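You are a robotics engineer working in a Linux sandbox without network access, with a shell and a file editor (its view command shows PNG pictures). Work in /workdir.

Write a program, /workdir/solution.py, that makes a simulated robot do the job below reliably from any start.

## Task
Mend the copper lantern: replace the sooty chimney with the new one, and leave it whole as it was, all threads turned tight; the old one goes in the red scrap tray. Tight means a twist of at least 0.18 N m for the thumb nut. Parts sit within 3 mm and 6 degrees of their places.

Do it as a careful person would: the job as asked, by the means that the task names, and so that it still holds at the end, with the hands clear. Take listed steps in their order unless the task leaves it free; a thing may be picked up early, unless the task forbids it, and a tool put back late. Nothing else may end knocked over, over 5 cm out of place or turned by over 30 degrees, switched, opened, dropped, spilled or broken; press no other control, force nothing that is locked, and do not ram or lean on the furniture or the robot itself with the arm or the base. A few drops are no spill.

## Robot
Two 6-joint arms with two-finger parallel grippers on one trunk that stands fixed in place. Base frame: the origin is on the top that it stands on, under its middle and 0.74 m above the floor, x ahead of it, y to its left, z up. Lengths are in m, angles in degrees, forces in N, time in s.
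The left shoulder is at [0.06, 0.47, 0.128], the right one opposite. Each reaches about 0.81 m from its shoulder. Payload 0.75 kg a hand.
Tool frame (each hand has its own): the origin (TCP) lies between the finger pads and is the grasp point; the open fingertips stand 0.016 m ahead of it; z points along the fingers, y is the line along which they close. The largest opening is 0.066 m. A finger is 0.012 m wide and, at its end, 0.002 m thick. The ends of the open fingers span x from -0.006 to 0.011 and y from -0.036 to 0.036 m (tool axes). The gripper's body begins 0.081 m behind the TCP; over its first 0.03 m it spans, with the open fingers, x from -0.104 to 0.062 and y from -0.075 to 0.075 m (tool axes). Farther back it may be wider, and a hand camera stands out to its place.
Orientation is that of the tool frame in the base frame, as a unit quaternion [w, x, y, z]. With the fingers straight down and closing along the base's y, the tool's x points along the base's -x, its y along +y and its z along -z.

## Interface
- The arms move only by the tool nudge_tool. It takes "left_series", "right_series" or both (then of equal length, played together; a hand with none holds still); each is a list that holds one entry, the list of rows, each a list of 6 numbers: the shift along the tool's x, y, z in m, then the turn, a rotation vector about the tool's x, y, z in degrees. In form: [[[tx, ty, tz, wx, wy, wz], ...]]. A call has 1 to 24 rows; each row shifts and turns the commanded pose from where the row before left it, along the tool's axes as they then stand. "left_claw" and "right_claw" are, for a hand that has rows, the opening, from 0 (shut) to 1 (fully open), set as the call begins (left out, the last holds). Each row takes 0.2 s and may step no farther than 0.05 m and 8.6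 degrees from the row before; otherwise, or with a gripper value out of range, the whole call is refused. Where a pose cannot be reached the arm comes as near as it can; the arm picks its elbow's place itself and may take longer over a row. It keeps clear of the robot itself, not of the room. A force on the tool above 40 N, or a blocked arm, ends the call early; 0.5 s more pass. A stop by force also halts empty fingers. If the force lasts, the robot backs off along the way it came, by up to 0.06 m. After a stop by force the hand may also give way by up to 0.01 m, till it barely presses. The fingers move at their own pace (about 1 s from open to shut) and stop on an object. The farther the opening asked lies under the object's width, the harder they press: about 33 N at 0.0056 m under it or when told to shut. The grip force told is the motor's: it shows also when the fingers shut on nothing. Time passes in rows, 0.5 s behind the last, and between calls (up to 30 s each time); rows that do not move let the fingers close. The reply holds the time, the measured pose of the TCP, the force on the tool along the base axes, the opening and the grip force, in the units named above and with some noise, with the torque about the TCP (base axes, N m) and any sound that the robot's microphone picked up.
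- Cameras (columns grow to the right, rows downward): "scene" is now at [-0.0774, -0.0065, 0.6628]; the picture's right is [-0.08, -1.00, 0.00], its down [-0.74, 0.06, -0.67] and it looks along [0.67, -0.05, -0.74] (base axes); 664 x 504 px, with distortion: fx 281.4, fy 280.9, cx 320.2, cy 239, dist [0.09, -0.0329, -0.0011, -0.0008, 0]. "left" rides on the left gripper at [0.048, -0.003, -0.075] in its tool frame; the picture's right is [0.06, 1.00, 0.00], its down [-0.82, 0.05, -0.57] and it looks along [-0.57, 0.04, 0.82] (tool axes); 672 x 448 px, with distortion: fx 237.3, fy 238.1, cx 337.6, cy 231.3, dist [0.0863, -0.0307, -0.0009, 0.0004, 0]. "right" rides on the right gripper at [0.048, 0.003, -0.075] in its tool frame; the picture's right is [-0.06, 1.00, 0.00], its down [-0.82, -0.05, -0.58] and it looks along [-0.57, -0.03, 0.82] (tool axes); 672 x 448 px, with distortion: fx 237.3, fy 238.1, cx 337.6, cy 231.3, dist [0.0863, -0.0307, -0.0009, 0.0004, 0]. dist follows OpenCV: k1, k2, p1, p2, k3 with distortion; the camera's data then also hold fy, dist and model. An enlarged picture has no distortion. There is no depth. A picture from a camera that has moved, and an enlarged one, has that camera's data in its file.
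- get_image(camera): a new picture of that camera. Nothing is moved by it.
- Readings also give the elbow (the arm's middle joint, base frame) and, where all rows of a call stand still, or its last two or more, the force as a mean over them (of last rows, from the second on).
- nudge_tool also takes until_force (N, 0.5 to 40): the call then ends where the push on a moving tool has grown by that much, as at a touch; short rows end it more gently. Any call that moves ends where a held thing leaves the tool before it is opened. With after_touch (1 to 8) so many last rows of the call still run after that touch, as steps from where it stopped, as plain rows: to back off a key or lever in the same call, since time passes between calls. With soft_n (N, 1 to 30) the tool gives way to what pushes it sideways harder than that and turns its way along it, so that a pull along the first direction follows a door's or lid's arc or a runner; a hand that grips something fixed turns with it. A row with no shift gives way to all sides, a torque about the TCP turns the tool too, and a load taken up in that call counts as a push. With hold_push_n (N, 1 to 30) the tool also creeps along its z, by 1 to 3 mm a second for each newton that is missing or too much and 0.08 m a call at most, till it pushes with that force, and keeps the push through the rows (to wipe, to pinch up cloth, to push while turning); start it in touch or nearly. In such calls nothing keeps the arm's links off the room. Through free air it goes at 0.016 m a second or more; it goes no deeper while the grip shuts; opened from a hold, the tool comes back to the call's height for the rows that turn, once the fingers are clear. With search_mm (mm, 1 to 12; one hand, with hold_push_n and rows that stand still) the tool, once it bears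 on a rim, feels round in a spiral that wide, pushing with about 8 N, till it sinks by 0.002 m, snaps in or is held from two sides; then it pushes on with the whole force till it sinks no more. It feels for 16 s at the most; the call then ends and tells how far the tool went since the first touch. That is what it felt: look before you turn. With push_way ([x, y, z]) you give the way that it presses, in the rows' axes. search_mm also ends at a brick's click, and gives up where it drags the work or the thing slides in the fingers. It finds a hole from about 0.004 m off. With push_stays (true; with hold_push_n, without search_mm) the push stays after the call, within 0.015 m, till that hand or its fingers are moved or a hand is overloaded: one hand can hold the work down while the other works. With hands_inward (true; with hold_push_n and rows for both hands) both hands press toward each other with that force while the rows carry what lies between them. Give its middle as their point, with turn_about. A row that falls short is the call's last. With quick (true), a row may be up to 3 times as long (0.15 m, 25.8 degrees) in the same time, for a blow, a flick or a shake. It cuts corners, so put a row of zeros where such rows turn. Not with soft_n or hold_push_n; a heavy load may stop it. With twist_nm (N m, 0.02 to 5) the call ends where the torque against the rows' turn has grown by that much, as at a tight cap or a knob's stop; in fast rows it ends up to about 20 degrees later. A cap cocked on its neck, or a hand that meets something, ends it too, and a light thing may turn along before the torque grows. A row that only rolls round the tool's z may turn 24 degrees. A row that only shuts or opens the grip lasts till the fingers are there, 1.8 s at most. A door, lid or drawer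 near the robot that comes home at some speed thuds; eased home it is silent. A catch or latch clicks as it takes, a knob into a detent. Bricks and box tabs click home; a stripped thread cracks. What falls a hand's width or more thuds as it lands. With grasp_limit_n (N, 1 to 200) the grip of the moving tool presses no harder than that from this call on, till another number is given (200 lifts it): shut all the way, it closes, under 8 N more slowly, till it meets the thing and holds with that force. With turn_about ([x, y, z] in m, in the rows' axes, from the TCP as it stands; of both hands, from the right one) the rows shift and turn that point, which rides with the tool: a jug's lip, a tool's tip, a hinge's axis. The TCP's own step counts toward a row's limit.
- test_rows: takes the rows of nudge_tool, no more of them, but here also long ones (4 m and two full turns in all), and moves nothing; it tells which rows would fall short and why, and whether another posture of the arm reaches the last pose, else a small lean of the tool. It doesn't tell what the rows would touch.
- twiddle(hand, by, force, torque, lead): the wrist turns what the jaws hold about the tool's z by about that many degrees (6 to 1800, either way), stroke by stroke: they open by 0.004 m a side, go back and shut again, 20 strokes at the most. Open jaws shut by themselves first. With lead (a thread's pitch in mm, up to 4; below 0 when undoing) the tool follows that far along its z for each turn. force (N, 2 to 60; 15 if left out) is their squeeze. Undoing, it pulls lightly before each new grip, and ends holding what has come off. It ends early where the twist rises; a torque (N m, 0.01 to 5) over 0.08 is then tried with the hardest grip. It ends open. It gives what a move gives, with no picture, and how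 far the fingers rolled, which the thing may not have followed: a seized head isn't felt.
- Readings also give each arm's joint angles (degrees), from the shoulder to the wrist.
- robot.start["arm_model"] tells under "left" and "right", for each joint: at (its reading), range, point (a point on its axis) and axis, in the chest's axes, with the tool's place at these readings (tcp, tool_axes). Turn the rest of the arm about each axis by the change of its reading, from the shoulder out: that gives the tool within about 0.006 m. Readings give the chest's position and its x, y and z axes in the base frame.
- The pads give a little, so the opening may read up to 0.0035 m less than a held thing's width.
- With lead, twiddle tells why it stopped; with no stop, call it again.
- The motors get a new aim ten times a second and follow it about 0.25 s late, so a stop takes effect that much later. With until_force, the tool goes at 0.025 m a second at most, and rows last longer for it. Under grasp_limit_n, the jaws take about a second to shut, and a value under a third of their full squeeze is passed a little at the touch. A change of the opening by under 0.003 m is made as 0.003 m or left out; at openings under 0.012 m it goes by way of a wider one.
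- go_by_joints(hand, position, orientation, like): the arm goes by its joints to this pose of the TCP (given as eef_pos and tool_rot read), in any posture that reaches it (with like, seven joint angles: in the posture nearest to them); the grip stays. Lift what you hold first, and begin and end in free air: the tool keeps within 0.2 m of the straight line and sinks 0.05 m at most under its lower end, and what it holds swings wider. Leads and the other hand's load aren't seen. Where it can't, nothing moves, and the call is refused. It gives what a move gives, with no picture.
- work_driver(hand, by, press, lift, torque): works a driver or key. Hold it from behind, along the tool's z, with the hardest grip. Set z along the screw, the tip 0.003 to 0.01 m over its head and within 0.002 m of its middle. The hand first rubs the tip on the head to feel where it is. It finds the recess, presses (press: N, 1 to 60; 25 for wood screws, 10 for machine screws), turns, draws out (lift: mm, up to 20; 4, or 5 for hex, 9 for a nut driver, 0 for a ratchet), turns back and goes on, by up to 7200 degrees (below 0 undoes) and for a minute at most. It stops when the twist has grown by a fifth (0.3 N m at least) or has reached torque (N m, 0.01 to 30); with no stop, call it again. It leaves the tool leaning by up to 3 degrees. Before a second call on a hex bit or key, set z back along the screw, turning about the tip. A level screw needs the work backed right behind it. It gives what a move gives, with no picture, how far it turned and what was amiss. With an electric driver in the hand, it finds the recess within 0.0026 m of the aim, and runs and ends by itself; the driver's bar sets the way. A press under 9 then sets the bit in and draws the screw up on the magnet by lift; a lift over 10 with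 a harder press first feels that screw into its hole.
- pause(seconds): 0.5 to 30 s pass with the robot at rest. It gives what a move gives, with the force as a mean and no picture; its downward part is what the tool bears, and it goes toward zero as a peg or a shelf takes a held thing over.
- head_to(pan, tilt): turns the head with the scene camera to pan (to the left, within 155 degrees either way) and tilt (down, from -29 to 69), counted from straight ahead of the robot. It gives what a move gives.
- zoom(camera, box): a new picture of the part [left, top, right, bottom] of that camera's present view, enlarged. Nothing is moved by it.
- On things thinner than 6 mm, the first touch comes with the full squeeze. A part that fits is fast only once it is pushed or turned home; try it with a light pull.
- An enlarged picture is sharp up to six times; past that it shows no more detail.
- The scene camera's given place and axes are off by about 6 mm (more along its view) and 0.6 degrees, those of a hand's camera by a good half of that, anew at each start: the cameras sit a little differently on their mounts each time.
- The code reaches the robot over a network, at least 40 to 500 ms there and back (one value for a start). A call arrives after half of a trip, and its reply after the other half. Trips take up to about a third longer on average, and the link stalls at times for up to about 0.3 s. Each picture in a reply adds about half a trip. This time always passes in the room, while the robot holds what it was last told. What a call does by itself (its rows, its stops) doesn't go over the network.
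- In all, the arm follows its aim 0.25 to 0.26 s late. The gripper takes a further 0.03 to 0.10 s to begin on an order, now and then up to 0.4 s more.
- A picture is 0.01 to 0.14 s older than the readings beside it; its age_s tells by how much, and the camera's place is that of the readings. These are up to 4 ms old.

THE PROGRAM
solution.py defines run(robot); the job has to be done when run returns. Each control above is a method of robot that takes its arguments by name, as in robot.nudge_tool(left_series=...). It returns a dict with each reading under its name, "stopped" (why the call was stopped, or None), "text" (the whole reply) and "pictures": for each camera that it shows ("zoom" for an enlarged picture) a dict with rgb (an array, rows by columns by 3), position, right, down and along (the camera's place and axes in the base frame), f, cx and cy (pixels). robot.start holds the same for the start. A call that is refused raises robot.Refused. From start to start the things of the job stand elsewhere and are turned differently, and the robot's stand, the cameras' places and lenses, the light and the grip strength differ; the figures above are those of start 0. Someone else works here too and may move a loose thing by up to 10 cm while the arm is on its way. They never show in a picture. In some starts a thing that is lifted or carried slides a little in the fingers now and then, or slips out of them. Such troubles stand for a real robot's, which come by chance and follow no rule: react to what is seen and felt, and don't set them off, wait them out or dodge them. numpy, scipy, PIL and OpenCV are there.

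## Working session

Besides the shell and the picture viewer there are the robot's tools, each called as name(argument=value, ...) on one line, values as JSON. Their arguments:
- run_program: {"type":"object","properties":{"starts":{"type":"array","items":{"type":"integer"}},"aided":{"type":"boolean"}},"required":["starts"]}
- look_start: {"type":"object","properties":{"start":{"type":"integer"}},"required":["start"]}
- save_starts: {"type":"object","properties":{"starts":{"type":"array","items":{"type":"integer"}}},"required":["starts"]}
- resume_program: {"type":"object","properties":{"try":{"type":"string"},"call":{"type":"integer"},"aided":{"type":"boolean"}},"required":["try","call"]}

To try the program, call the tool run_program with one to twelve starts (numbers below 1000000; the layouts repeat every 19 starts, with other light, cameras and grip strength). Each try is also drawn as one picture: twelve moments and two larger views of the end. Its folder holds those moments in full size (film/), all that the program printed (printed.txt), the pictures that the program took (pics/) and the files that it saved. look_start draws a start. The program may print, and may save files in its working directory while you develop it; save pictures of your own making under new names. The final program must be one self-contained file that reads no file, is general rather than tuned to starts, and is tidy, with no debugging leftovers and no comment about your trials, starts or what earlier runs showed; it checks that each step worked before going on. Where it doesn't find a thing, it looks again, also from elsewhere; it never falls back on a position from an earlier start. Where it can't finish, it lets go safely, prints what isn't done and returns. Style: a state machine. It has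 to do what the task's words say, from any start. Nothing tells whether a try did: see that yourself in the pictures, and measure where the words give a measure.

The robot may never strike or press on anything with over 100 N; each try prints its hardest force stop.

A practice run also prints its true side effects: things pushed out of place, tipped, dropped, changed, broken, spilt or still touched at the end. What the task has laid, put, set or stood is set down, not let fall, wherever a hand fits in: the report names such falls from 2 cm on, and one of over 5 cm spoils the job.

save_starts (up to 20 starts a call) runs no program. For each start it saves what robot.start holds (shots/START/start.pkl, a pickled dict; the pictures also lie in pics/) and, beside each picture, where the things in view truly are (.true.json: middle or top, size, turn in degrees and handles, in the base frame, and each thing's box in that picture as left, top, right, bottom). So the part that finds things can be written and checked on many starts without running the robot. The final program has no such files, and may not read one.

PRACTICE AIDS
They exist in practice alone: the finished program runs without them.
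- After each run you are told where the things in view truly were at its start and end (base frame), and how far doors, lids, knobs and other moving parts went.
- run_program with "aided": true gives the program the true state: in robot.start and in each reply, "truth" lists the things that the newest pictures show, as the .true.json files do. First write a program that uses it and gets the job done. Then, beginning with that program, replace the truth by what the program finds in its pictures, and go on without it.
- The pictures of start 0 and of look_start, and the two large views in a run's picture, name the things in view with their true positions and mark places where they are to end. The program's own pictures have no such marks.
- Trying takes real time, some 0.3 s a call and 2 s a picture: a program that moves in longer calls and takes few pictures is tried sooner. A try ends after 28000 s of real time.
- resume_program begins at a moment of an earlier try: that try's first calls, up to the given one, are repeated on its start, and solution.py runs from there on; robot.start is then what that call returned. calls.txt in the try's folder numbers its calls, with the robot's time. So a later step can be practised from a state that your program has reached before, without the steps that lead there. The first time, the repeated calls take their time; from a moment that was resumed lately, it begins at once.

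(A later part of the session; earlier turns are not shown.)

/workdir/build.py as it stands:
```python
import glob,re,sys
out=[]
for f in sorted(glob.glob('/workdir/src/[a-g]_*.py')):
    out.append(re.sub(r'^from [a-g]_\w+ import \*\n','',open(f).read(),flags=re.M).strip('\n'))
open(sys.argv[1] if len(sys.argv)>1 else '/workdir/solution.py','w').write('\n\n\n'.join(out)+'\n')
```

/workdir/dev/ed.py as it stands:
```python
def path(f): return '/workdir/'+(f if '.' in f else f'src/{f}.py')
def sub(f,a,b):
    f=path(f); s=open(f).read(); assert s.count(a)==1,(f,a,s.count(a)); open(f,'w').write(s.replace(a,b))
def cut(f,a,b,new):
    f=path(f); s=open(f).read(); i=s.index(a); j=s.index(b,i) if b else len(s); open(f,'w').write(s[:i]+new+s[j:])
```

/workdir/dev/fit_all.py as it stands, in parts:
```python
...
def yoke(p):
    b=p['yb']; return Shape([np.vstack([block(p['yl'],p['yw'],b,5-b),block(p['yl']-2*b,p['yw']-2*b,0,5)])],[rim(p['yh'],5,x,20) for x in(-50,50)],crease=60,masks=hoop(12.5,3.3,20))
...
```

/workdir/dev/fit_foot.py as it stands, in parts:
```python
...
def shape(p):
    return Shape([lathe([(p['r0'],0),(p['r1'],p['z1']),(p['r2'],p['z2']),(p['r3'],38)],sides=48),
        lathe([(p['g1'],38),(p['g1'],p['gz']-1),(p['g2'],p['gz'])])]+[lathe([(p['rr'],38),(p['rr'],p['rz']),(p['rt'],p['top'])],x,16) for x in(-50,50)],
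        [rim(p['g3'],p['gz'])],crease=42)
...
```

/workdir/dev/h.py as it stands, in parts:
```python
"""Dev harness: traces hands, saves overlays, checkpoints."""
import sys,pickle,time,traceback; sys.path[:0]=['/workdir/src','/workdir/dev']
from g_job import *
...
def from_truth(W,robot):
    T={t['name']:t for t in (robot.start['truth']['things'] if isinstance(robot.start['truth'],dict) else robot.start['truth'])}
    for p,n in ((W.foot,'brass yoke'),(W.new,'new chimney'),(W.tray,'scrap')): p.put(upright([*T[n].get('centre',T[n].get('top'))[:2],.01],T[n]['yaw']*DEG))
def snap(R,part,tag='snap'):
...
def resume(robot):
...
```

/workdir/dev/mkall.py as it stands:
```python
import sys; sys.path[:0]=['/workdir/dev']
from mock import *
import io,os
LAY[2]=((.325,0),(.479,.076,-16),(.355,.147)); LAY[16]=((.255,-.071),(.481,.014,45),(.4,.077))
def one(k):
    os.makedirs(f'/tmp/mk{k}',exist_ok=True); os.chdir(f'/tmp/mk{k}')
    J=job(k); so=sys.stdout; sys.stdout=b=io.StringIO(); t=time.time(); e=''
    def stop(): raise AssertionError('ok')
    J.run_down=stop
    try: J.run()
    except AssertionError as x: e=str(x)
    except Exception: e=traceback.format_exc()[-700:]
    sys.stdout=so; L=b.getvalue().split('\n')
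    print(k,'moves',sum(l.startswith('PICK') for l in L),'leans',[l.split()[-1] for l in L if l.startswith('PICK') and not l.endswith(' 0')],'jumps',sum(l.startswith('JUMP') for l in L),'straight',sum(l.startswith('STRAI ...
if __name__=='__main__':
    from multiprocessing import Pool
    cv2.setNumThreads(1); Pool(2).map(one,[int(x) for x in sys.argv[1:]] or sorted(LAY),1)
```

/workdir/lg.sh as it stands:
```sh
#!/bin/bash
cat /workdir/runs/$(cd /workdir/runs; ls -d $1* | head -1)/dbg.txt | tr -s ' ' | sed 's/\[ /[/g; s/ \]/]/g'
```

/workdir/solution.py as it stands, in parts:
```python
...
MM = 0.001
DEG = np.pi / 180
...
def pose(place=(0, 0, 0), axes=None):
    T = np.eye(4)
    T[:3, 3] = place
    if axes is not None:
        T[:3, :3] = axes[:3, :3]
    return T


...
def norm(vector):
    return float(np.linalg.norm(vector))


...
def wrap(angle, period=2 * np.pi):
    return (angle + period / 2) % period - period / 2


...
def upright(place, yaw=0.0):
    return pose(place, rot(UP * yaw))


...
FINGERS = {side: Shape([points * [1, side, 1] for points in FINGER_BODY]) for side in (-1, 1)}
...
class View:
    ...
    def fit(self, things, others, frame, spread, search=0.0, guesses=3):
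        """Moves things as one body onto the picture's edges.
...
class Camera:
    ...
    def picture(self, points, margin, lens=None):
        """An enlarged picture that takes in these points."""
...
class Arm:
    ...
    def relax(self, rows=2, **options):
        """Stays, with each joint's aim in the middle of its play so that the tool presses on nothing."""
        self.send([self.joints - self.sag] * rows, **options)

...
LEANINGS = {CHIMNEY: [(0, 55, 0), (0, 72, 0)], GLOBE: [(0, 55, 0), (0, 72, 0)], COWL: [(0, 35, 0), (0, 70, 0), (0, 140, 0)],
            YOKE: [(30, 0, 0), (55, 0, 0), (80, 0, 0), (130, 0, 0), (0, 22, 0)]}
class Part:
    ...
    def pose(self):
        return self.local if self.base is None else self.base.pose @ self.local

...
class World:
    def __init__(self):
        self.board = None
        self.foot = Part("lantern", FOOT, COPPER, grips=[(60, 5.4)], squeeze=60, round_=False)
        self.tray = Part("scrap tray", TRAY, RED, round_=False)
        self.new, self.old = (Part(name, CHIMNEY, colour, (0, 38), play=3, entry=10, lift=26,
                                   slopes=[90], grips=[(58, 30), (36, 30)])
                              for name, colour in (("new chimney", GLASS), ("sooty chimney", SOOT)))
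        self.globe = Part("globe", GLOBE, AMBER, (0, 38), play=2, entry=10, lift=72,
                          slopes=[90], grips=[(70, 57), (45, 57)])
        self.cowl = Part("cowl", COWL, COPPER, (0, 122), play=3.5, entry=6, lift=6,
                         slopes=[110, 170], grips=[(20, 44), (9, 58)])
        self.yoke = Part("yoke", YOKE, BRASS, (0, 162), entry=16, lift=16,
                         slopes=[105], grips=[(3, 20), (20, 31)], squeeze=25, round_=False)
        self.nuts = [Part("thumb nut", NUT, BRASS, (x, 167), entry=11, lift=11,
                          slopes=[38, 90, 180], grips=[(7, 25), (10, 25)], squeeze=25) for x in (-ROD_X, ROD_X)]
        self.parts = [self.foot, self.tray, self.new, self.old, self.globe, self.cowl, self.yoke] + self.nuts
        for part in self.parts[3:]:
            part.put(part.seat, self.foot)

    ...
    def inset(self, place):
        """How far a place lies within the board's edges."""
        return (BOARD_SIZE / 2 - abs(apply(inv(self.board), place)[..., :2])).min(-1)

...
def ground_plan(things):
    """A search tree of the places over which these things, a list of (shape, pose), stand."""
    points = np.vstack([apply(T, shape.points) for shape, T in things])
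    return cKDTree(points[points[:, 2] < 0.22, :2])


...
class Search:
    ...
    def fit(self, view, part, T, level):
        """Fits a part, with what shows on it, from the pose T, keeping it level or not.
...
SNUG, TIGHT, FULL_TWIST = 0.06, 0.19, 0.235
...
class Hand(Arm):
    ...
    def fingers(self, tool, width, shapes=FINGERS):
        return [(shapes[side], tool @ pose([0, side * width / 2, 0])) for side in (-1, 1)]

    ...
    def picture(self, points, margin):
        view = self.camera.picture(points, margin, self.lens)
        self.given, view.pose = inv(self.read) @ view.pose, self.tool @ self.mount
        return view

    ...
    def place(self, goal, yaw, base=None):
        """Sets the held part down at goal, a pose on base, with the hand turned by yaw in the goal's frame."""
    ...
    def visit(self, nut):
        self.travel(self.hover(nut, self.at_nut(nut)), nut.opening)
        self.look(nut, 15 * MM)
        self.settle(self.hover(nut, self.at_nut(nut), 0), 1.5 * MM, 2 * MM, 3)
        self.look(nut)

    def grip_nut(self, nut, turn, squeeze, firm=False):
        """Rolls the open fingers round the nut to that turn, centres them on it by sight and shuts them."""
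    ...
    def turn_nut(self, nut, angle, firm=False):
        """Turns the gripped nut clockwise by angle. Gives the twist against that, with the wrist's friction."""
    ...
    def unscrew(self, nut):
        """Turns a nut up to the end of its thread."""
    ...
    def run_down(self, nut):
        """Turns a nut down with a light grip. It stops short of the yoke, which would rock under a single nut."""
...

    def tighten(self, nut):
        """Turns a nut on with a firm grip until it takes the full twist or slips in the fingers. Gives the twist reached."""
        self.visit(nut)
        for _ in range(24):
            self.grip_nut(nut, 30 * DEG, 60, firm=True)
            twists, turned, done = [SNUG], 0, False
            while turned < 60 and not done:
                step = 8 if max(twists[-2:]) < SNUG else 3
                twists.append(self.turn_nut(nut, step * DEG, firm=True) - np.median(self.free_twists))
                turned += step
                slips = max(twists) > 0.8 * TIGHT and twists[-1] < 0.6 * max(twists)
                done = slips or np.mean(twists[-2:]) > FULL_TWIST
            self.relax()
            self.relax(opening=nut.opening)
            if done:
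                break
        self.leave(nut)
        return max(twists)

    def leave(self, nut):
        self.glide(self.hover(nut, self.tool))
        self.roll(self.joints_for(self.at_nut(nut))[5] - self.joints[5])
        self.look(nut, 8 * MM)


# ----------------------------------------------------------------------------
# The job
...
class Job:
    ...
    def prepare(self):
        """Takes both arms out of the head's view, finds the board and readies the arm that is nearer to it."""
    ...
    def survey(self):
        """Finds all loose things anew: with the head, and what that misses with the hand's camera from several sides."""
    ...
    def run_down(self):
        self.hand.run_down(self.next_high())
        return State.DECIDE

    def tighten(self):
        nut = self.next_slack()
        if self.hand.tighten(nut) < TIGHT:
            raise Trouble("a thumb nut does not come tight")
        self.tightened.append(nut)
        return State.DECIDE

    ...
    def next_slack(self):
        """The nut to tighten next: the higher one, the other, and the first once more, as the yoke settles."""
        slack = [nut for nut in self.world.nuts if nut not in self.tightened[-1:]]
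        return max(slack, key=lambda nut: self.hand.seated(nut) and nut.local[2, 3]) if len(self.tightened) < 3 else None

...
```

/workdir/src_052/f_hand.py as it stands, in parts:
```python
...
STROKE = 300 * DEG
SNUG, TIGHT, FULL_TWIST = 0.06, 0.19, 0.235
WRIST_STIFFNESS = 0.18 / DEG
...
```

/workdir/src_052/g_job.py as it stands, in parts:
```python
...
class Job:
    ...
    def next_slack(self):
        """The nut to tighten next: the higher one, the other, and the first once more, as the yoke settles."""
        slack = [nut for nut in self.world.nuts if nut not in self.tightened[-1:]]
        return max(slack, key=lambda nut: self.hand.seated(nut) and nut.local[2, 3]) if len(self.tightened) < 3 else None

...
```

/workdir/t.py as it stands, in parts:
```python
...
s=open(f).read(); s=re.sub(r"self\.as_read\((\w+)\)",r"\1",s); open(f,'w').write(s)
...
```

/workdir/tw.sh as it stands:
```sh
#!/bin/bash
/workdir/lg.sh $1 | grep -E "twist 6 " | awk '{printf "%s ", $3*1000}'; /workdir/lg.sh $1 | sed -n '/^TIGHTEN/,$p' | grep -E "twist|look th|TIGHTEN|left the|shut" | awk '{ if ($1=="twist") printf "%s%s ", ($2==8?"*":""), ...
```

```bash
cd /workdir && python - <<'EOF'
import sys; sys.path[:0]=['/workdir/dev']
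from ed import *
cut('f_hand',"    def tighten(self, nut):","    def leave(self, nut):",'''    def tighten(self, nut):
        """Turns a nut on until it takes the full twist or keeps slipping in the fingers. Gives the twist reached."""
        self.visit(nut)
        twists = []
        for _ in range(24):
            twists.append(self.wrench(nut))
            if twists[-1] > FULL_TWIST or sum(twist > 0.8 * TIGHT for twist in twists) > 3:
                break
        self.leave(nut)
        return max(twists)

    def wrench(self, nut):
        """One stroke with a firm grip, cut short at the full twist or a slip. Gives the greatest twist held over two steps."""
        self.grip_nut(nut, 30 * DEG, 60, firm=True)
        twists, turned, greatest, slips = [SNUG], 0, 0.0, False
        while turned < 60 and greatest <= FULL_TWIST and not slips:
            step = 8 if max(twists[-2:]) < SNUG else 3
            twists.append(self.turn_nut(nut, step * DEG, firm=True) - np.median(self.free_twists))
            turned += step
            greatest = max(greatest, np.mean(twists[-2:]))
            slips = greatest > 0.8 * TIGHT and twists[-1] < 0.5 * greatest
        self.relax()
        self.relax(opening=nut.opening)
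        return greatest

''')
EOF
cat > twchk2.py <<'EOF'
import sys; sys.path[:0]=['/workdir/dev']
from h import *
def run(robot):
    robot,J=resume(robot); out=open('hy.txt','w',buffering=1); W=J.world
    def P(*a): print(*a,file=out)
    def yaws():
        A.picture(W.yoke.points,12*MM); t=robot.last['truth']; t=t['things'] if isinstance(t,dict) else t
        y=next(x['yaw'] for x in t if x['name']=='brass yoke')
        return [round(wrap(min((norm(np.subtract(x['centre'],nut.pose[:3,3])),x['yaw']) for x in t if x['name']=='thumb nut')[1]-y,360)) for nut in W.nuts]
    try:
        J.prepare(); J.survey(); A=J.hand
        for nut in W.nuts: A.unscrew(nut)
        for nut in W.nuts: A.run_down(nut)
        L=[]
        while J.next_slack():
            nut=J.next_slack(); t=A.tighten(nut); L.append((float(round(t,3)),yaws()))
            if t>=TIGHT or len(L)>5: J.tightened.append(nut)
        for nut in J.tightened[1:]: t=A.tighten(nut); L.append((float(round(t,3)),yaws()))
        P('mine',L,'free',round(np.median(A.free_twists),3))
    except Exception: P(traceback.format_exc()[-1500:])
EOF
cp twchk2.py solution.py
```

```text
(no output)
```

run_program(starts=[193,195,189,197], aided=true)

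```text
start 193: the program ran to its end; ended at 789 s after 508 calls; force stops 0; side effects: none; picture: runs/055_start193/film.png
truly, at the start (base frame, m): new chimney middle [0.232, 0.058, 0.046], turned 8.0 degrees; ribbed amber globe middle [0.255, -0.071, 0.093], turned 45.0 degrees; copper cowl middle [0.255, -0.071, 0.152], turned 45.0 degrees; brass yoke middle [0.255, -0.071, 0.189], turned 45.0 degrees; thumb nut middle [0.219, -0.106, 0.184], turned 45.0 degrees; thumb nut middle [0.29, -0.035, 0.184], turned 45.0 degrees; sooty chimney middle [0.255, -0.071, 0.084], turned 45.0 degrees; scrap top [0.416, 0.033, 0.014], turned 23.0 degrees; lantern foot middle [0.255, -0.071, 0.1], turned 45.0 degrees; grey work board middle [0.283, -0.099, 0.005], turned 45.0 degrees; red scrap tray middle [0.416, 0.033, 0.023], turned 23.0 degrees; lantern leaflet middle [0.313, 0.351, 0.133], turned 49.0 degrees
truly, at the end (base frame, m): new chimney middle [0.232, 0.058, 0.046], turned 8.0 degrees; ribbed amber globe middle [0.255, -0.072, 0.093], turned 43.0 degrees; copper cowl middle [0.255, -0.072, 0.152], turned 43.0 degrees; brass yoke middle [0.255, -0.072, 0.189], turned 43.0 degrees; thumb nut middle [0.218, -0.106, 0.184], turned -104.0 degrees; thumb nut middle [0.291, -0.038, 0.185], turned -11.0 degrees; sooty chimney middle [0.255, -0.072, 0.084], turned 43.0 degrees; scrap top [0.416, 0.032, 0.014], turned 23.0 degrees; lantern foot middle [0.255, -0.072, 0.1], turned 43.0 degrees; grey work board middle [0.283, -0.099, 0.005], turned 45.0 degrees; lantern leaflet middle [0.313, 0.351, 0.133], turned 49.0 degrees; red scrap tray middle [0.416, 0.032, 0.023], turned 23.0 degrees

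start 195: the program ran to its end; ended at 646 s after 491 calls; force stops 0; side effects: none; picture: runs/055_start195/film.png
truly, at the start (base frame, m): new chimney middle [0.332, 0.092, 0.046], turned 45.0 degrees; ribbed amber globe middle [0.255, -0.071, 0.093], turned 45.0 degrees; copper cowl middle [0.255, -0.071, 0.152], turned 45.0 degrees; brass yoke middle [0.255, -0.071, 0.189], turned 45.0 degrees; thumb nut middle [0.219, -0.106, 0.184], turned 45.0 degrees; thumb nut middle [0.29, -0.035, 0.184], turned 45.0 degrees; sooty chimney middle [0.255, -0.071, 0.084], turned 45.0 degrees; scrap top [0.392, 0.013, 0.014], turned -123.0 degrees; lantern leaflet middle [0.273, 0.359, 0.133], turned 39.0 degrees
truly, at the end (base frame, m): new chimney middle [0.332, 0.092, 0.046], turned 45.0 degrees; ribbed amber globe middle [0.254, -0.071, 0.093], turned 44.0 degrees; copper cowl middle [0.254, -0.071, 0.152], turned 44.0 degrees; brass yoke middle [0.254, -0.071, 0.189], turned 45.0 degrees; thumb nut middle [0.218, -0.106, 0.184], turned -125.0 degrees; thumb nut middle [0.289, -0.036, 0.185], turned 12.0 degrees; sooty chimney middle [0.254, -0.071, 0.084], turned 44.0 degrees; scrap top [0.392, 0.013, 0.014], turned -124.0 degrees; lantern foot middle [0.254, -0.071, 0.1], turned 44.0 degrees; grey work board middle [0.283, -0.099, 0.005], turned 45.0 degrees; red scrap tray middle [0.392, 0.013, 0.023], turned -124.0 degrees; lantern leaflet middle [0.273, 0.359, 0.133], turned 39.0 degrees

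start 189: the program ran to its end; ended at 608 s after 446 calls; force stops 0; side effects: none; picture: runs/055_start189/film.png
truly, at the start (base frame, m): new chimney middle [0.322, 0.027, 0.046], turned 7.0 degrees; ribbed amber globe middle [0.255, -0.071, 0.093], turned 45.0 degrees; copper cowl middle [0.255, -0.071, 0.152], turned 45.0 degrees; brass yoke middle [0.255, -0.071, 0.189], turned 45.0 degrees; thumb nut middle [0.219, -0.106, 0.184], turned 45.0 degrees; thumb nut middle [0.29, -0.035, 0.184], turned 45.0 degrees; sooty chimney middle [0.255, -0.071, 0.084], turned 45.0 degrees; scrap top [0.481, 0.014, 0.014], turned 45.0 degrees; lantern foot middle [0.255, -0.071, 0.1], turned 45.0 degrees; grey work board middle [0.283, -0.099, 0.005], turned 45.0 degrees; red scrap tray middle [0.481, 0.014, 0.023], turned 45.0 degrees; lantern leaflet middle [0.288, 0.409, 0.133], turned 48.0 degrees
truly, at the end (base frame, m): new chimney middle [0.322, 0.027, 0.046], turned 7.0 degrees; ribbed amber globe middle [0.254, -0.072, 0.093], turned 44.0 degrees; copper cowl middle [0.254, -0.072, 0.152], turned 44.0 degrees; brass yoke middle [0.254, -0.072, 0.189], turned 44.0 degrees; thumb nut middle [0.218, -0.106, 0.184], turned -123.0 degrees; thumb nut middle [0.29, -0.037, 0.185], turned 17.0 degrees; sooty chimney middle [0.254, -0.072, 0.084], turned 44.0 degrees; scrap top [0.481, 0.014, 0.014], turned 45.0 degrees; lantern foot middle [0.254, -0.072, 0.1], turned 44.0 degrees; grey work board middle [0.283, -0.099, 0.005], turned 45.0 degrees; lantern leaflet middle [0.288, 0.409, 0.133], turned 48.0 degrees; red scrap tray middle [0.481, 0.014, 0.023], turned 45.0 degrees

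start 197: the program ran to its end; ended at 685 s after 483 calls; force stops 0; side effects: none; picture: runs/055_start197/film.png
truly, at the start (base frame, m): new chimney middle [0.311, 0.081, 0.046], turned -114.0 degrees; ribbed amber globe middle [0.255, -0.071, 0.093], turned 45.0 degrees; copper cowl middle [0.255, -0.071, 0.152], turned 45.0 degrees; brass yoke middle [0.255, -0.071, 0.189], turned 45.0 degrees; thumb nut middle [0.219, -0.106, 0.184], turned 45.0 degrees; thumb nut middle [0.29, -0.035, 0.184], turned 45.0 degrees; sooty chimney middle [0.255, -0.071, 0.084], turned 45.0 degrees; scrap top [0.406, -0.004, 0.014], turned 59.0 degrees; lantern foot middle [0.255, -0.071, 0.1], turned 45.0 degrees; grey work board middle [0.283, -0.099, 0.005], turned 45.0 degrees; red scrap tray middle [0.406, -0.004, 0.023], turned 59.0 degrees; lantern leaflet middle [0.297, 0.351, 0.133], turned 46.0 degrees
truly, at the end (base frame, m): new chimney middle [0.311, 0.081, 0.046], turned -114.0 degrees; ribbed amber globe middle [0.256, -0.073, 0.093], turned 42.0 degrees; copper cowl middle [0.255, -0.073, 0.152], turned 42.0 degrees; brass yoke middle [0.256, -0.073, 0.189], turned 42.0 degrees; thumb nut middle [0.219, -0.107, 0.184], turned -116.0 degrees; thumb nut middle [0.293, -0.04, 0.185], turned 11.0 degrees; sooty chimney middle [0.256, -0.073, 0.084], turned 42.0 degrees; scrap top [0.406, -0.004, 0.014], turned 59.0 degrees; lantern foot middle [0.256, -0.073, 0.1], turned 42.0 degrees; grey work board middle [0.283, -0.099, 0.005], turned 45.0 degrees; red scrap tray middle [0.406, -0.004, 0.023], turned 59.0 degrees; lantern leaflet middle [0.297, 0.351, 0.133], turned 46.0 degrees
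```

```bash
cd /workdir && cp built_052.py solution.py; for r in $(ls -d runs/055_*); do b=$(basename $r); echo "=== $b"; cat $r/hy.txt | cut -c1-250; ./tw.sh $b | grep -v "look" | tr '\n' '|' | sed 's/| |/|/g' | cut -c1-1200; echo; done
```

```text
=== 055_start189
mine [(0.238, [-167, 3]), (0.245, [-166, -24]), (0.239, [-166, -24]), (0.239, [-167, -27]), (0.272, [-167, -27])] free 0.105
58 118 68 84 119 107 116 103 83 89 90 129 119 123 TIGHTEN -50| 102 124 *100 *117 *116 *87 *120 *121 *99 | 112 109 *90 *126 *135 *117 *162 *148 *144 | 138 173 213 196 200 190 202 227 206 219 236 252 270 300 271 297 333 326 353 333 |TIGHTEN 50| 228 237 269 304 313 317 286 330 303 353 347 |TIGHTEN -50| 364 325 |TIGHTEN 50| 320 367 |TIGHTEN -50| 391 362 |

=== 055_start193
mine [(0.247, [-147, 0]), (0.237, [-146, -46]), (0.268, [-146, -46]), (0.208, [-147, -54]), (0.254, [-147, -54])] free 0.108
78 98 92 126 107 125 123 105 122 103 108 120 110 88 TIGHTEN -50| 126 139 *118 *136 *135 *120 *128 *142 *113 | 135 110 *141 *113 *168 165 158 *168 *185 180 215 185 | 186 232 192 274 268 237 303 295 308 324 385 |TIGHTEN 50| 204 237 244 210 269 216 260 246 263 313 307 292 276 336 301 323 366 |TIGHTEN -50| 354 397 |TIGHTEN 50| 291 270 251 258 185 | 343 288 236 218 183 | 322 282 260 262 194 | 316 309 297 270 197 |TIGHTEN -50| 316 406 |

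=== 055_start195
mine [(0.247, [-168, 1]), (0.239, [-167, -29]), (0.237, [-168, -29]), (0.269, [-168, -33]), (0.237, [-170, -33])] free 0.068
47 71 65 81 42 61 92 98 88 86 86 63 42 58 TIGHTEN -50| 41 71 *56 *37 *72 *67 *38 *45 *40 | 58 62 *81 *43 *72 *61 *64 *105 *94 | 105 130 47 143 124 142 176 126 178 209 178 206 129 251 198 329 269 287 280 258 | 220 208 194 202 71 125 *307 324 |TIGHTEN 50| 219 215 214 248 235 234 227 199 255 295 307 306 |TIGHTEN -50| 303 287 246 265 238 142 | 290 320 |TIGHTEN 50| 281 322 353 |TIGHTEN -50| 292 243 253 218 212 144 | 325 284 |

=== 055_start197
mine [(0.242, [-158, 3]), (0.247, [-157, -28]), (0.26, [-158, -28]), (0.239, [-157, -31]), (0.251, [-158, -31])] free 0.085
100 62 86 114 84 70 40 83 137 66 96 82 109 86 TIGHTEN -50| 111 142 *105 *65 *90 *90 *86 *111 *83 | 89 106 *98 *125 *135 *138 *166 173 129 135 *169 | 146 167 193 191 185 182 224 187 236 264 262 280 298 305 331 305 349 |TIGHTEN 50| 181 242 264 239 274 288 282 314 298 319 309 353 |TIGHTEN -50| 224 253 176 167 233 298 391 |TIGHTEN 50| 269 301 347 |TIGHTEN -50| 295 259 218 190 204 306 365 |
```

```bash
cd /workdir && python - <<'EOF'
import sys; sys.path[:0]=['/workdir/dev']
from ed import *
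cut('f_hand',"    def wrench(self, nut):","    def leave(self, nut):",'''    def wrench(self, nut):
        """One stroke with a firm grip, cut short at the full twist. Gives the greatest twist held over two steps."""
        self.grip_nut(nut, 30 * DEG, 60, firm=True)
        twists, turned, greatest = [SNUG], 0, 0.0
        while turned < 60 and greatest <= FULL_TWIST:
            step = 8 if greatest < 2 * SNUG and max(twists[-2:]) < SNUG else 3
            twists.append(self.turn_nut(nut, step * DEG, firm=True) - np.median(self.free_twists))
            turned += step
            greatest = max(greatest, np.mean(twists[-2:]))
        self.relax()
        self.relax(opening=nut.opening)
        return greatest

''')
sub('f_hand',"sum(twist > 0.8 * TIGHT for twist in twists) > 3","sum(twist > 0.8 * TIGHT for twist in twists) > 2")
EOF
cp twchk2.py solution.py
```

```text
(no output)
```

run_program(starts=[193,195,188,199], aided=true)

```text
start 193: the program ran to its end; ended at 811 s after 528 calls; force stops 0; side effects: none; picture: runs/056_start193/film.png
truly, at the start (base frame, m): new chimney middle [0.232, 0.058, 0.046], turned 8.0 degrees; ribbed amber globe middle [0.255, -0.071, 0.093], turned 45.0 degrees; copper cowl middle [0.255, -0.071, 0.152], turned 45.0 degrees; brass yoke middle [0.255, -0.071, 0.189], turned 45.0 degrees; thumb nut middle [0.219, -0.106, 0.184], turned 45.0 degrees; thumb nut middle [0.29, -0.035, 0.184], turned 45.0 degrees; sooty chimney middle [0.255, -0.071, 0.084], turned 45.0 degrees; scrap top [0.416, 0.033, 0.014], turned 23.0 degrees; lantern foot middle [0.255, -0.071, 0.1], turned 45.0 degrees; grey work board middle [0.283, -0.099, 0.005], turned 45.0 degrees; red scrap tray middle [0.416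, 0.033, 0.023], turned 23.0 degrees; lantern leaflet middle [0.313, 0.351, 0.133], turned 49.0 degrees
truly, at the end (base frame, m): new chimney middle [0.232, 0.058, 0.046], turned 8.0 degrees; ribbed amber globe middle [0.251, -0.072, 0.093], turned 46.0 degrees; copper cowl middle [0.251, -0.073, 0.152], turned 46.0 degrees; brass yoke middle [0.251, -0.073, 0.189], turned 46.0 degrees; thumb nut middle [0.217, -0.108, 0.184], turned -161.0 degrees; thumb nut middle [0.286, -0.036, 0.185], turned 19.0 degrees; sooty chimney middle [0.251, -0.072, 0.084], turned 46.0 degrees; scrap top [0.416, 0.032, 0.014], turned 23.0 degrees; lantern foot middle [0.252, -0.072, 0.1], turned 46.0 degrees; grey work board middle [0.283, -0.099, 0.005], turned 45.0 degrees; lantern leaflet middle [0.313, 0.351, 0.133], turned 49.0 degrees; red scrap tray middle [0.416, 0.032, 0.023], turned 23.0 degrees

start 195: the program ran to its end; ended at 626 s after 474 calls; force stops 0; side effects: none; picture: runs/056_start195/film.png
truly, at the start (base frame, m): new chimney middle [0.332, 0.092, 0.046], turned 45.0 degrees; ribbed amber globe middle [0.255, -0.071, 0.093], turned 45.0 degrees; copper cowl middle [0.255, -0.071, 0.152], turned 45.0 degrees; brass yoke middle [0.255, -0.071, 0.189], turned 45.0 degrees; thumb nut middle [0.219, -0.106, 0.184], turned 45.0 degrees; thumb nut middle [0.29, -0.035, 0.184], turned 45.0 degrees; sooty chimney middle [0.255, -0.071, 0.084], turned 45.0 degrees; scrap top [0.392, 0.013, 0.014], turned -123.0 degrees; lantern leaflet middle [0.273, 0.359, 0.133], turned 39.0 degrees
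truly, at the end (base frame, m): new chimney middle [0.332, 0.092, 0.046], turned 45.0 degrees; ribbed amber globe middle [0.255, -0.072, 0.093], turned 43.0 degrees; copper cowl middle [0.255, -0.072, 0.152], turned 43.0 degrees; brass yoke middle [0.255, -0.072, 0.189], turned 43.0 degrees; thumb nut middle [0.219, -0.106, 0.184], turned -122.0 degrees; thumb nut middle [0.291, -0.037, 0.185], turned 9.0 degrees; sooty chimney middle [0.255, -0.072, 0.084], turned 43.0 degrees; scrap top [0.392, 0.013, 0.014], turned -124.0 degrees; lantern foot middle [0.255, -0.072, 0.1], turned 43.0 degrees; grey work board middle [0.283, -0.099, 0.005], turned 45.0 degrees; red scrap tray middle [0.392, 0.013, 0.023], turned -124.0 degrees; lantern leaflet middle [0.273, 0.359, 0.133], turned 39.0 degrees

start 188: the program ran to its end; ended at 670 s after 495 calls; force stops 0; side effects: none; picture: runs/056_start188/film.png
truly, at the start (base frame, m): new chimney middle [0.281, 0.088, 0.046], turned -122.0 degrees; ribbed amber globe middle [0.255, -0.071, 0.093], turned 45.0 degrees; copper cowl middle [0.255, -0.071, 0.152], turned 45.0 degrees; brass yoke middle [0.255, -0.071, 0.189], turned 45.0 degrees; thumb nut middle [0.219, -0.106, 0.184], turned 45.0 degrees; thumb nut middle [0.29, -0.035, 0.184], turned 45.0 degrees; sooty chimney middle [0.255, -0.071, 0.084], turned 45.0 degrees; scrap top [0.42, 0.028, 0.014], turned 148.0 degrees; lantern foot middle [0.255, -0.071, 0.1], turned 45.0 degrees; red scrap tray middle [0.42, 0.028, 0.023], turned 148.0 degrees; grey work board middle [0.283, -0.099, 0.005], turned 45.0 degrees; lantern leaflet middle [0.276, 0.358, 0.133], turned 39.0 degrees
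truly, at the end (base frame, m): new chimney middle [0.281, 0.087, 0.046], turned -122.0 degrees; ribbed amber globe middle [0.254, -0.072, 0.093], turned 44.0 degrees; copper cowl middle [0.254, -0.072, 0.152], turned 45.0 degrees; brass yoke middle [0.254, -0.072, 0.189], turned 44.0 degrees; thumb nut middle [0.218, -0.107, 0.184], turned -123.0 degrees; thumb nut middle [0.29, -0.037, 0.185], turned 16.0 degrees; sooty chimney middle [0.254, -0.072, 0.084], turned 44.0 degrees; scrap top [0.42, 0.028, 0.014], turned 148.0 degrees; lantern foot middle [0.254, -0.072, 0.1], turned 44.0 degrees; grey work board middle [0.283, -0.099, 0.005], turned 45.0 degrees; lantern leaflet middle [0.276, 0.358, 0.133], turned 39.0 degrees; red scrap tray middle [0.42, 0.028, 0.023], turned 148.0 degrees

start 199: the program ran to its end; ended at 756 s after 541 calls; force stops 0; side effects: none; picture: runs/056_start199/film.png
truly, at the start (base frame, m): new chimney middle [0.138, -0.12, 0.046], turned -105.0 degrees; ribbed amber globe middle [0.255, -0.071, 0.093], turned 45.0 degrees; copper cowl middle [0.255, -0.071, 0.152], turned 45.0 degrees; brass yoke middle [0.255, -0.071, 0.189], turned 45.0 degrees; thumb nut middle [0.219, -0.106, 0.184], turned 45.0 degrees; thumb nut middle [0.29, -0.035, 0.184], turned 45.0 degrees; sooty chimney middle [0.255, -0.071, 0.084], turned 45.0 degrees; scrap top [0.359, 0.136, 0.014], turned 8.0 degrees; lantern leaflet middle [0.285, 0.393, 0.133], turned 45.0 degrees
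truly, at the end (base frame, m): new chimney middle [0.137, -0.12, 0.046], turned -105.0 degrees; ribbed amber globe middle [0.254, -0.073, 0.093], turned 43.0 degrees; copper cowl middle [0.254, -0.073, 0.152], turned 43.0 degrees; brass yoke middle [0.254, -0.073, 0.189], turned 43.0 degrees; thumb nut middle [0.218, -0.107, 0.185], turned -4.0 degrees; thumb nut middle [0.291, -0.039, 0.184], turned 10.0 degrees; sooty chimney middle [0.254, -0.073, 0.084], turned 43.0 degrees; scrap top [0.359, 0.135, 0.014], turned 8.0 degrees; lantern foot middle [0.254, -0.073, 0.1], turned 43.0 degrees; grey work board middle [0.282, -0.099, 0.005], turned 45.0 degrees; red scrap tray middle [0.359, 0.135, 0.023], turned 8.0 degrees; lantern leaflet middle [0.285, 0.393, 0.133], turned 45.0 degrees
```

```bash
cd /workdir && cp built_052.py solution.py; for r in $(ls -d runs/056_*); do b=$(basename $r); echo "=== $b"; cat $r/hy.txt | cut -c1-250; ./tw.sh $b | grep -v "look" | tr '\n' '|' | sed 's/| |/|/g' | cut -c1-1200; echo; done
```

```text
=== 056_start188
mine [(0.255, [-166, 2]), (0.238, [-166, -24]), (0.245, [-167, -24]), (0.25, [-166, -28]), (0.272, [-167, -28])] free 0.103
121 76 127 100 87 106 81 98 93 111 84 122 116 120 TIGHTEN -50| 125 126 *168 129 137 *148 *138 *156 *132 *116 | 102 122 *135 *114 *121 *133 *113 *165 167 148 | 154 160 *224 224 197 169 233 248 242 272 251 282 344 326 330 346 311 323 263 | 275 244 204 183 189 167 280 313 345 371 |TIGHTEN 50| 252 227 240 280 324 297 311 303 325 357 |TIGHTEN -50| 333 320 289 238 230 194 208 313 383 |TIGHTEN 50| 335 372 |TIGHTEN -50| 390 359 |

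=== 056_start193
mine [(0.258, [154, 28]), (0.242, [155, -18]), (0.269, [154, -18]), (0.258, [154, -27]), (0.297, [153, -27])] free 0.096
88 105 98 99 98 119 104 84 93 100 65 81 95 93 TIGHTEN -50| 84 91 *58 *92 *112 *45 *58 *49 *62 | 83 75 *65 *65 *92 *104 *100 *106 *107 | 65 91 *129 *121 *98 *145 *167 189 174 204 189 196 | 195 213 240 257 263 276 285 305 302 357 350 |TIGHTEN 50| 217 255 245 219 231 279 215 260 258 271 294 275 319 322 302 329 346 |TIGHTEN -50| 362 369 |TIGHTEN 50| 239 240 205 173 184 223 275 322 309 278 281 188 207 222 203 123 252 316 279 383 | 358 350 |TIGHTEN -50| 379 406 |

=== 056_start195
mine [(0.242, [-164, 2]), (0.238, [-164, -33]), (0.256, [-165, -33]), (0.242, [-165, -35]), (0.265, [-165, -34])] free 0.119
89 103 102 116 118 141 131 112 107 130 150 126 125 120 TIGHTEN -50| 98 102 *124 *112 *107 *133 *124 *94 *94 | 94 92 *96 *140 *154 *167 *161 *174 *160 | 155 191 178 181 172 200 237 201 246 245 251 274 290 294 331 344 326 349 374 |TIGHTEN 50| 252 254 255 261 287 282 340 311 305 315 355 343 370 |TIGHTEN -50| 323 301 270 253 207 203 299 356 393 |TIGHTEN 50| 220 266 324 398 |TIGHTEN -50| 359 345 294 276 207 177 273 331 366 403 |

=== 056_start199
mine [(0.246, [2, -32]), (0.243, [-42, -31]), (0.278, [-42, -32]), (0.284, [-47, -32]), (0.247, [-47, -33])] free 0.126
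148 115 96 136 136 113 131 110 130 97 128 133 124 90 TIGHTEN 50| 106 106 *117 *89 *103 *127 *85 *123 *109 | 114 116 *117 *94 *96 *126 *117 *79 *106 | 81 113 *117 *146 *104 *84 *117 *124 *133 | 92 121 *88 *117 *117 *122 *100 *126 *112 | 96 101 *85 *111 *119 *107 *108 *113 *127 | 121 128 *110 *143 *145 *135 *163 *155 *182 | 219 202 229 262 259 276 275 273 295 294 327 320 319 365 378 |TIGHTEN -50| 197 187 166 205 227 254 281 264 281 283 279 338 288 326 310 325 360 325 371 366 |TIGHTEN 50| 217 157 229 324 395 413 |TIGHTEN -50| 400 420 |TIGHTEN 50| 236 196 210 277 381 366 |
```

```bash
cd /workdir && python - <<'EOF'
import sys; sys.path[:0]=['/workdir/dev']
from ed import *
sub('g_job','the higher one, the other, and the first once more, as the yoke settles.','the higher one, the other, and both once more, as the yoke settles.')
sub('g_job','len(self.tightened) < 3','len(self.tightened) < 4')
sub('f_hand','0.06, 0.19, 0.235','0.06, 0.19, 0.24')
EOF
python build.py; awk 'length>140 {print FILENAME": "FNR": "$0}' src/*.py; for r in runs/04[0-4]_* runs/05[056]_*; do [ -f $r/dbg.txt ] && grep -h "grip [0-9]" $r/hy.txt 2>/dev/null | head -0; done; grep -n "steps\b\|MOST_STEPS" src/g_job.py
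```

```text
src/b_shapes.py: 121: FINGER_BODY = [np.vstack([FINGER_EDGE, [[-1.5, 1.6, 16], [16, 3, -20], [16, 18, -20], [-28, 7, -58], [-28, 36, -58], [16, 7, -58], [16, 36, -58]]]),
src/e_world.py: 239:         return part.shape in LEANINGS and min(abs(self.world.inset(place)), ground_plan(others).query(place[:2])[0]) < part.shape.radius + 15 * MM
src/e_world.py: 275:             return max((self.fit(view, part, upright(place, part.yaw + turn * DEG), True) for turn in range(-90, 90, 6)), key=lambda fit: fit[1])
6:MOST_STEPS, MOST_TRIES = 160, 5
46:        steps = 0
48:            steps += 1
50:                state = getattr(self, state.name.lower())() if steps < MOST_STEPS else self.give_up()
```

```bash
cd /workdir && python - <<'EOF'
import sys; sys.path[:0]=['/workdir/dev']
from ed import *
sub('b_shapes',"[[-1.5, 1.6, 16], [16, 3, -20], [16, 18, -20], [-28, 7, -58], [-28, 36, -58], [16, 7, -58], [16, 36, -58]]]),",
 "[[-1.5, 1.6, 16], [16, 3, -20], [16, 18, -20]], [[x, y, -58] for x in (-28, 16) for y in (7, 36)]]),")
sub('e_world',"""        return part.shape in LEANINGS and min(abs(self.world.inset(place)), ground_plan(others).query(place[:2])[0]) < part.shape.radius + 15 * MM
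""","""        nearest = min(abs(self.world.inset(place)), ground_plan(others).query(place[:2])[0])
        return part.shape in LEANINGS and nearest < part.shape.radius + 15 * MM
""")
sub('e_world',"""            return max((self.fit(view, part, upright(place, part.yaw + turn * DEG), True) for turn in range(-90, 90, 6)), key=lambda fit: fit[1])
""","""            fits = [self.fit(view, part, upright(place, part.yaw + turn * DEG), True) for turn in range(-90, 90, 6)]
            return max(fits, key=lambda fit: fit[1])
""")
EOF
python build.py; awk 'length>140' solution.py | wc -l; python - <<'EOF'
import sys; sys.path[:0]=['/workdir']
import solution as s, built_052 as b, numpy as np
print(np.allclose(s.FINGERS[1].solids[0],b.FINGERS[1].solids[0]))
EOF
python dev/mkall.py 3 10 2>&1 | tail -3; cp solution.py built_057.py; rm -rf src_057; cp -r src src_057
```

```text
0
True
3 moves 12 leans ['20'] jumps 0 straight 0 cpu 49 ok
10 moves 13 leans ['35', '25'] jumps 0 straight 0 cpu 52 ok
```

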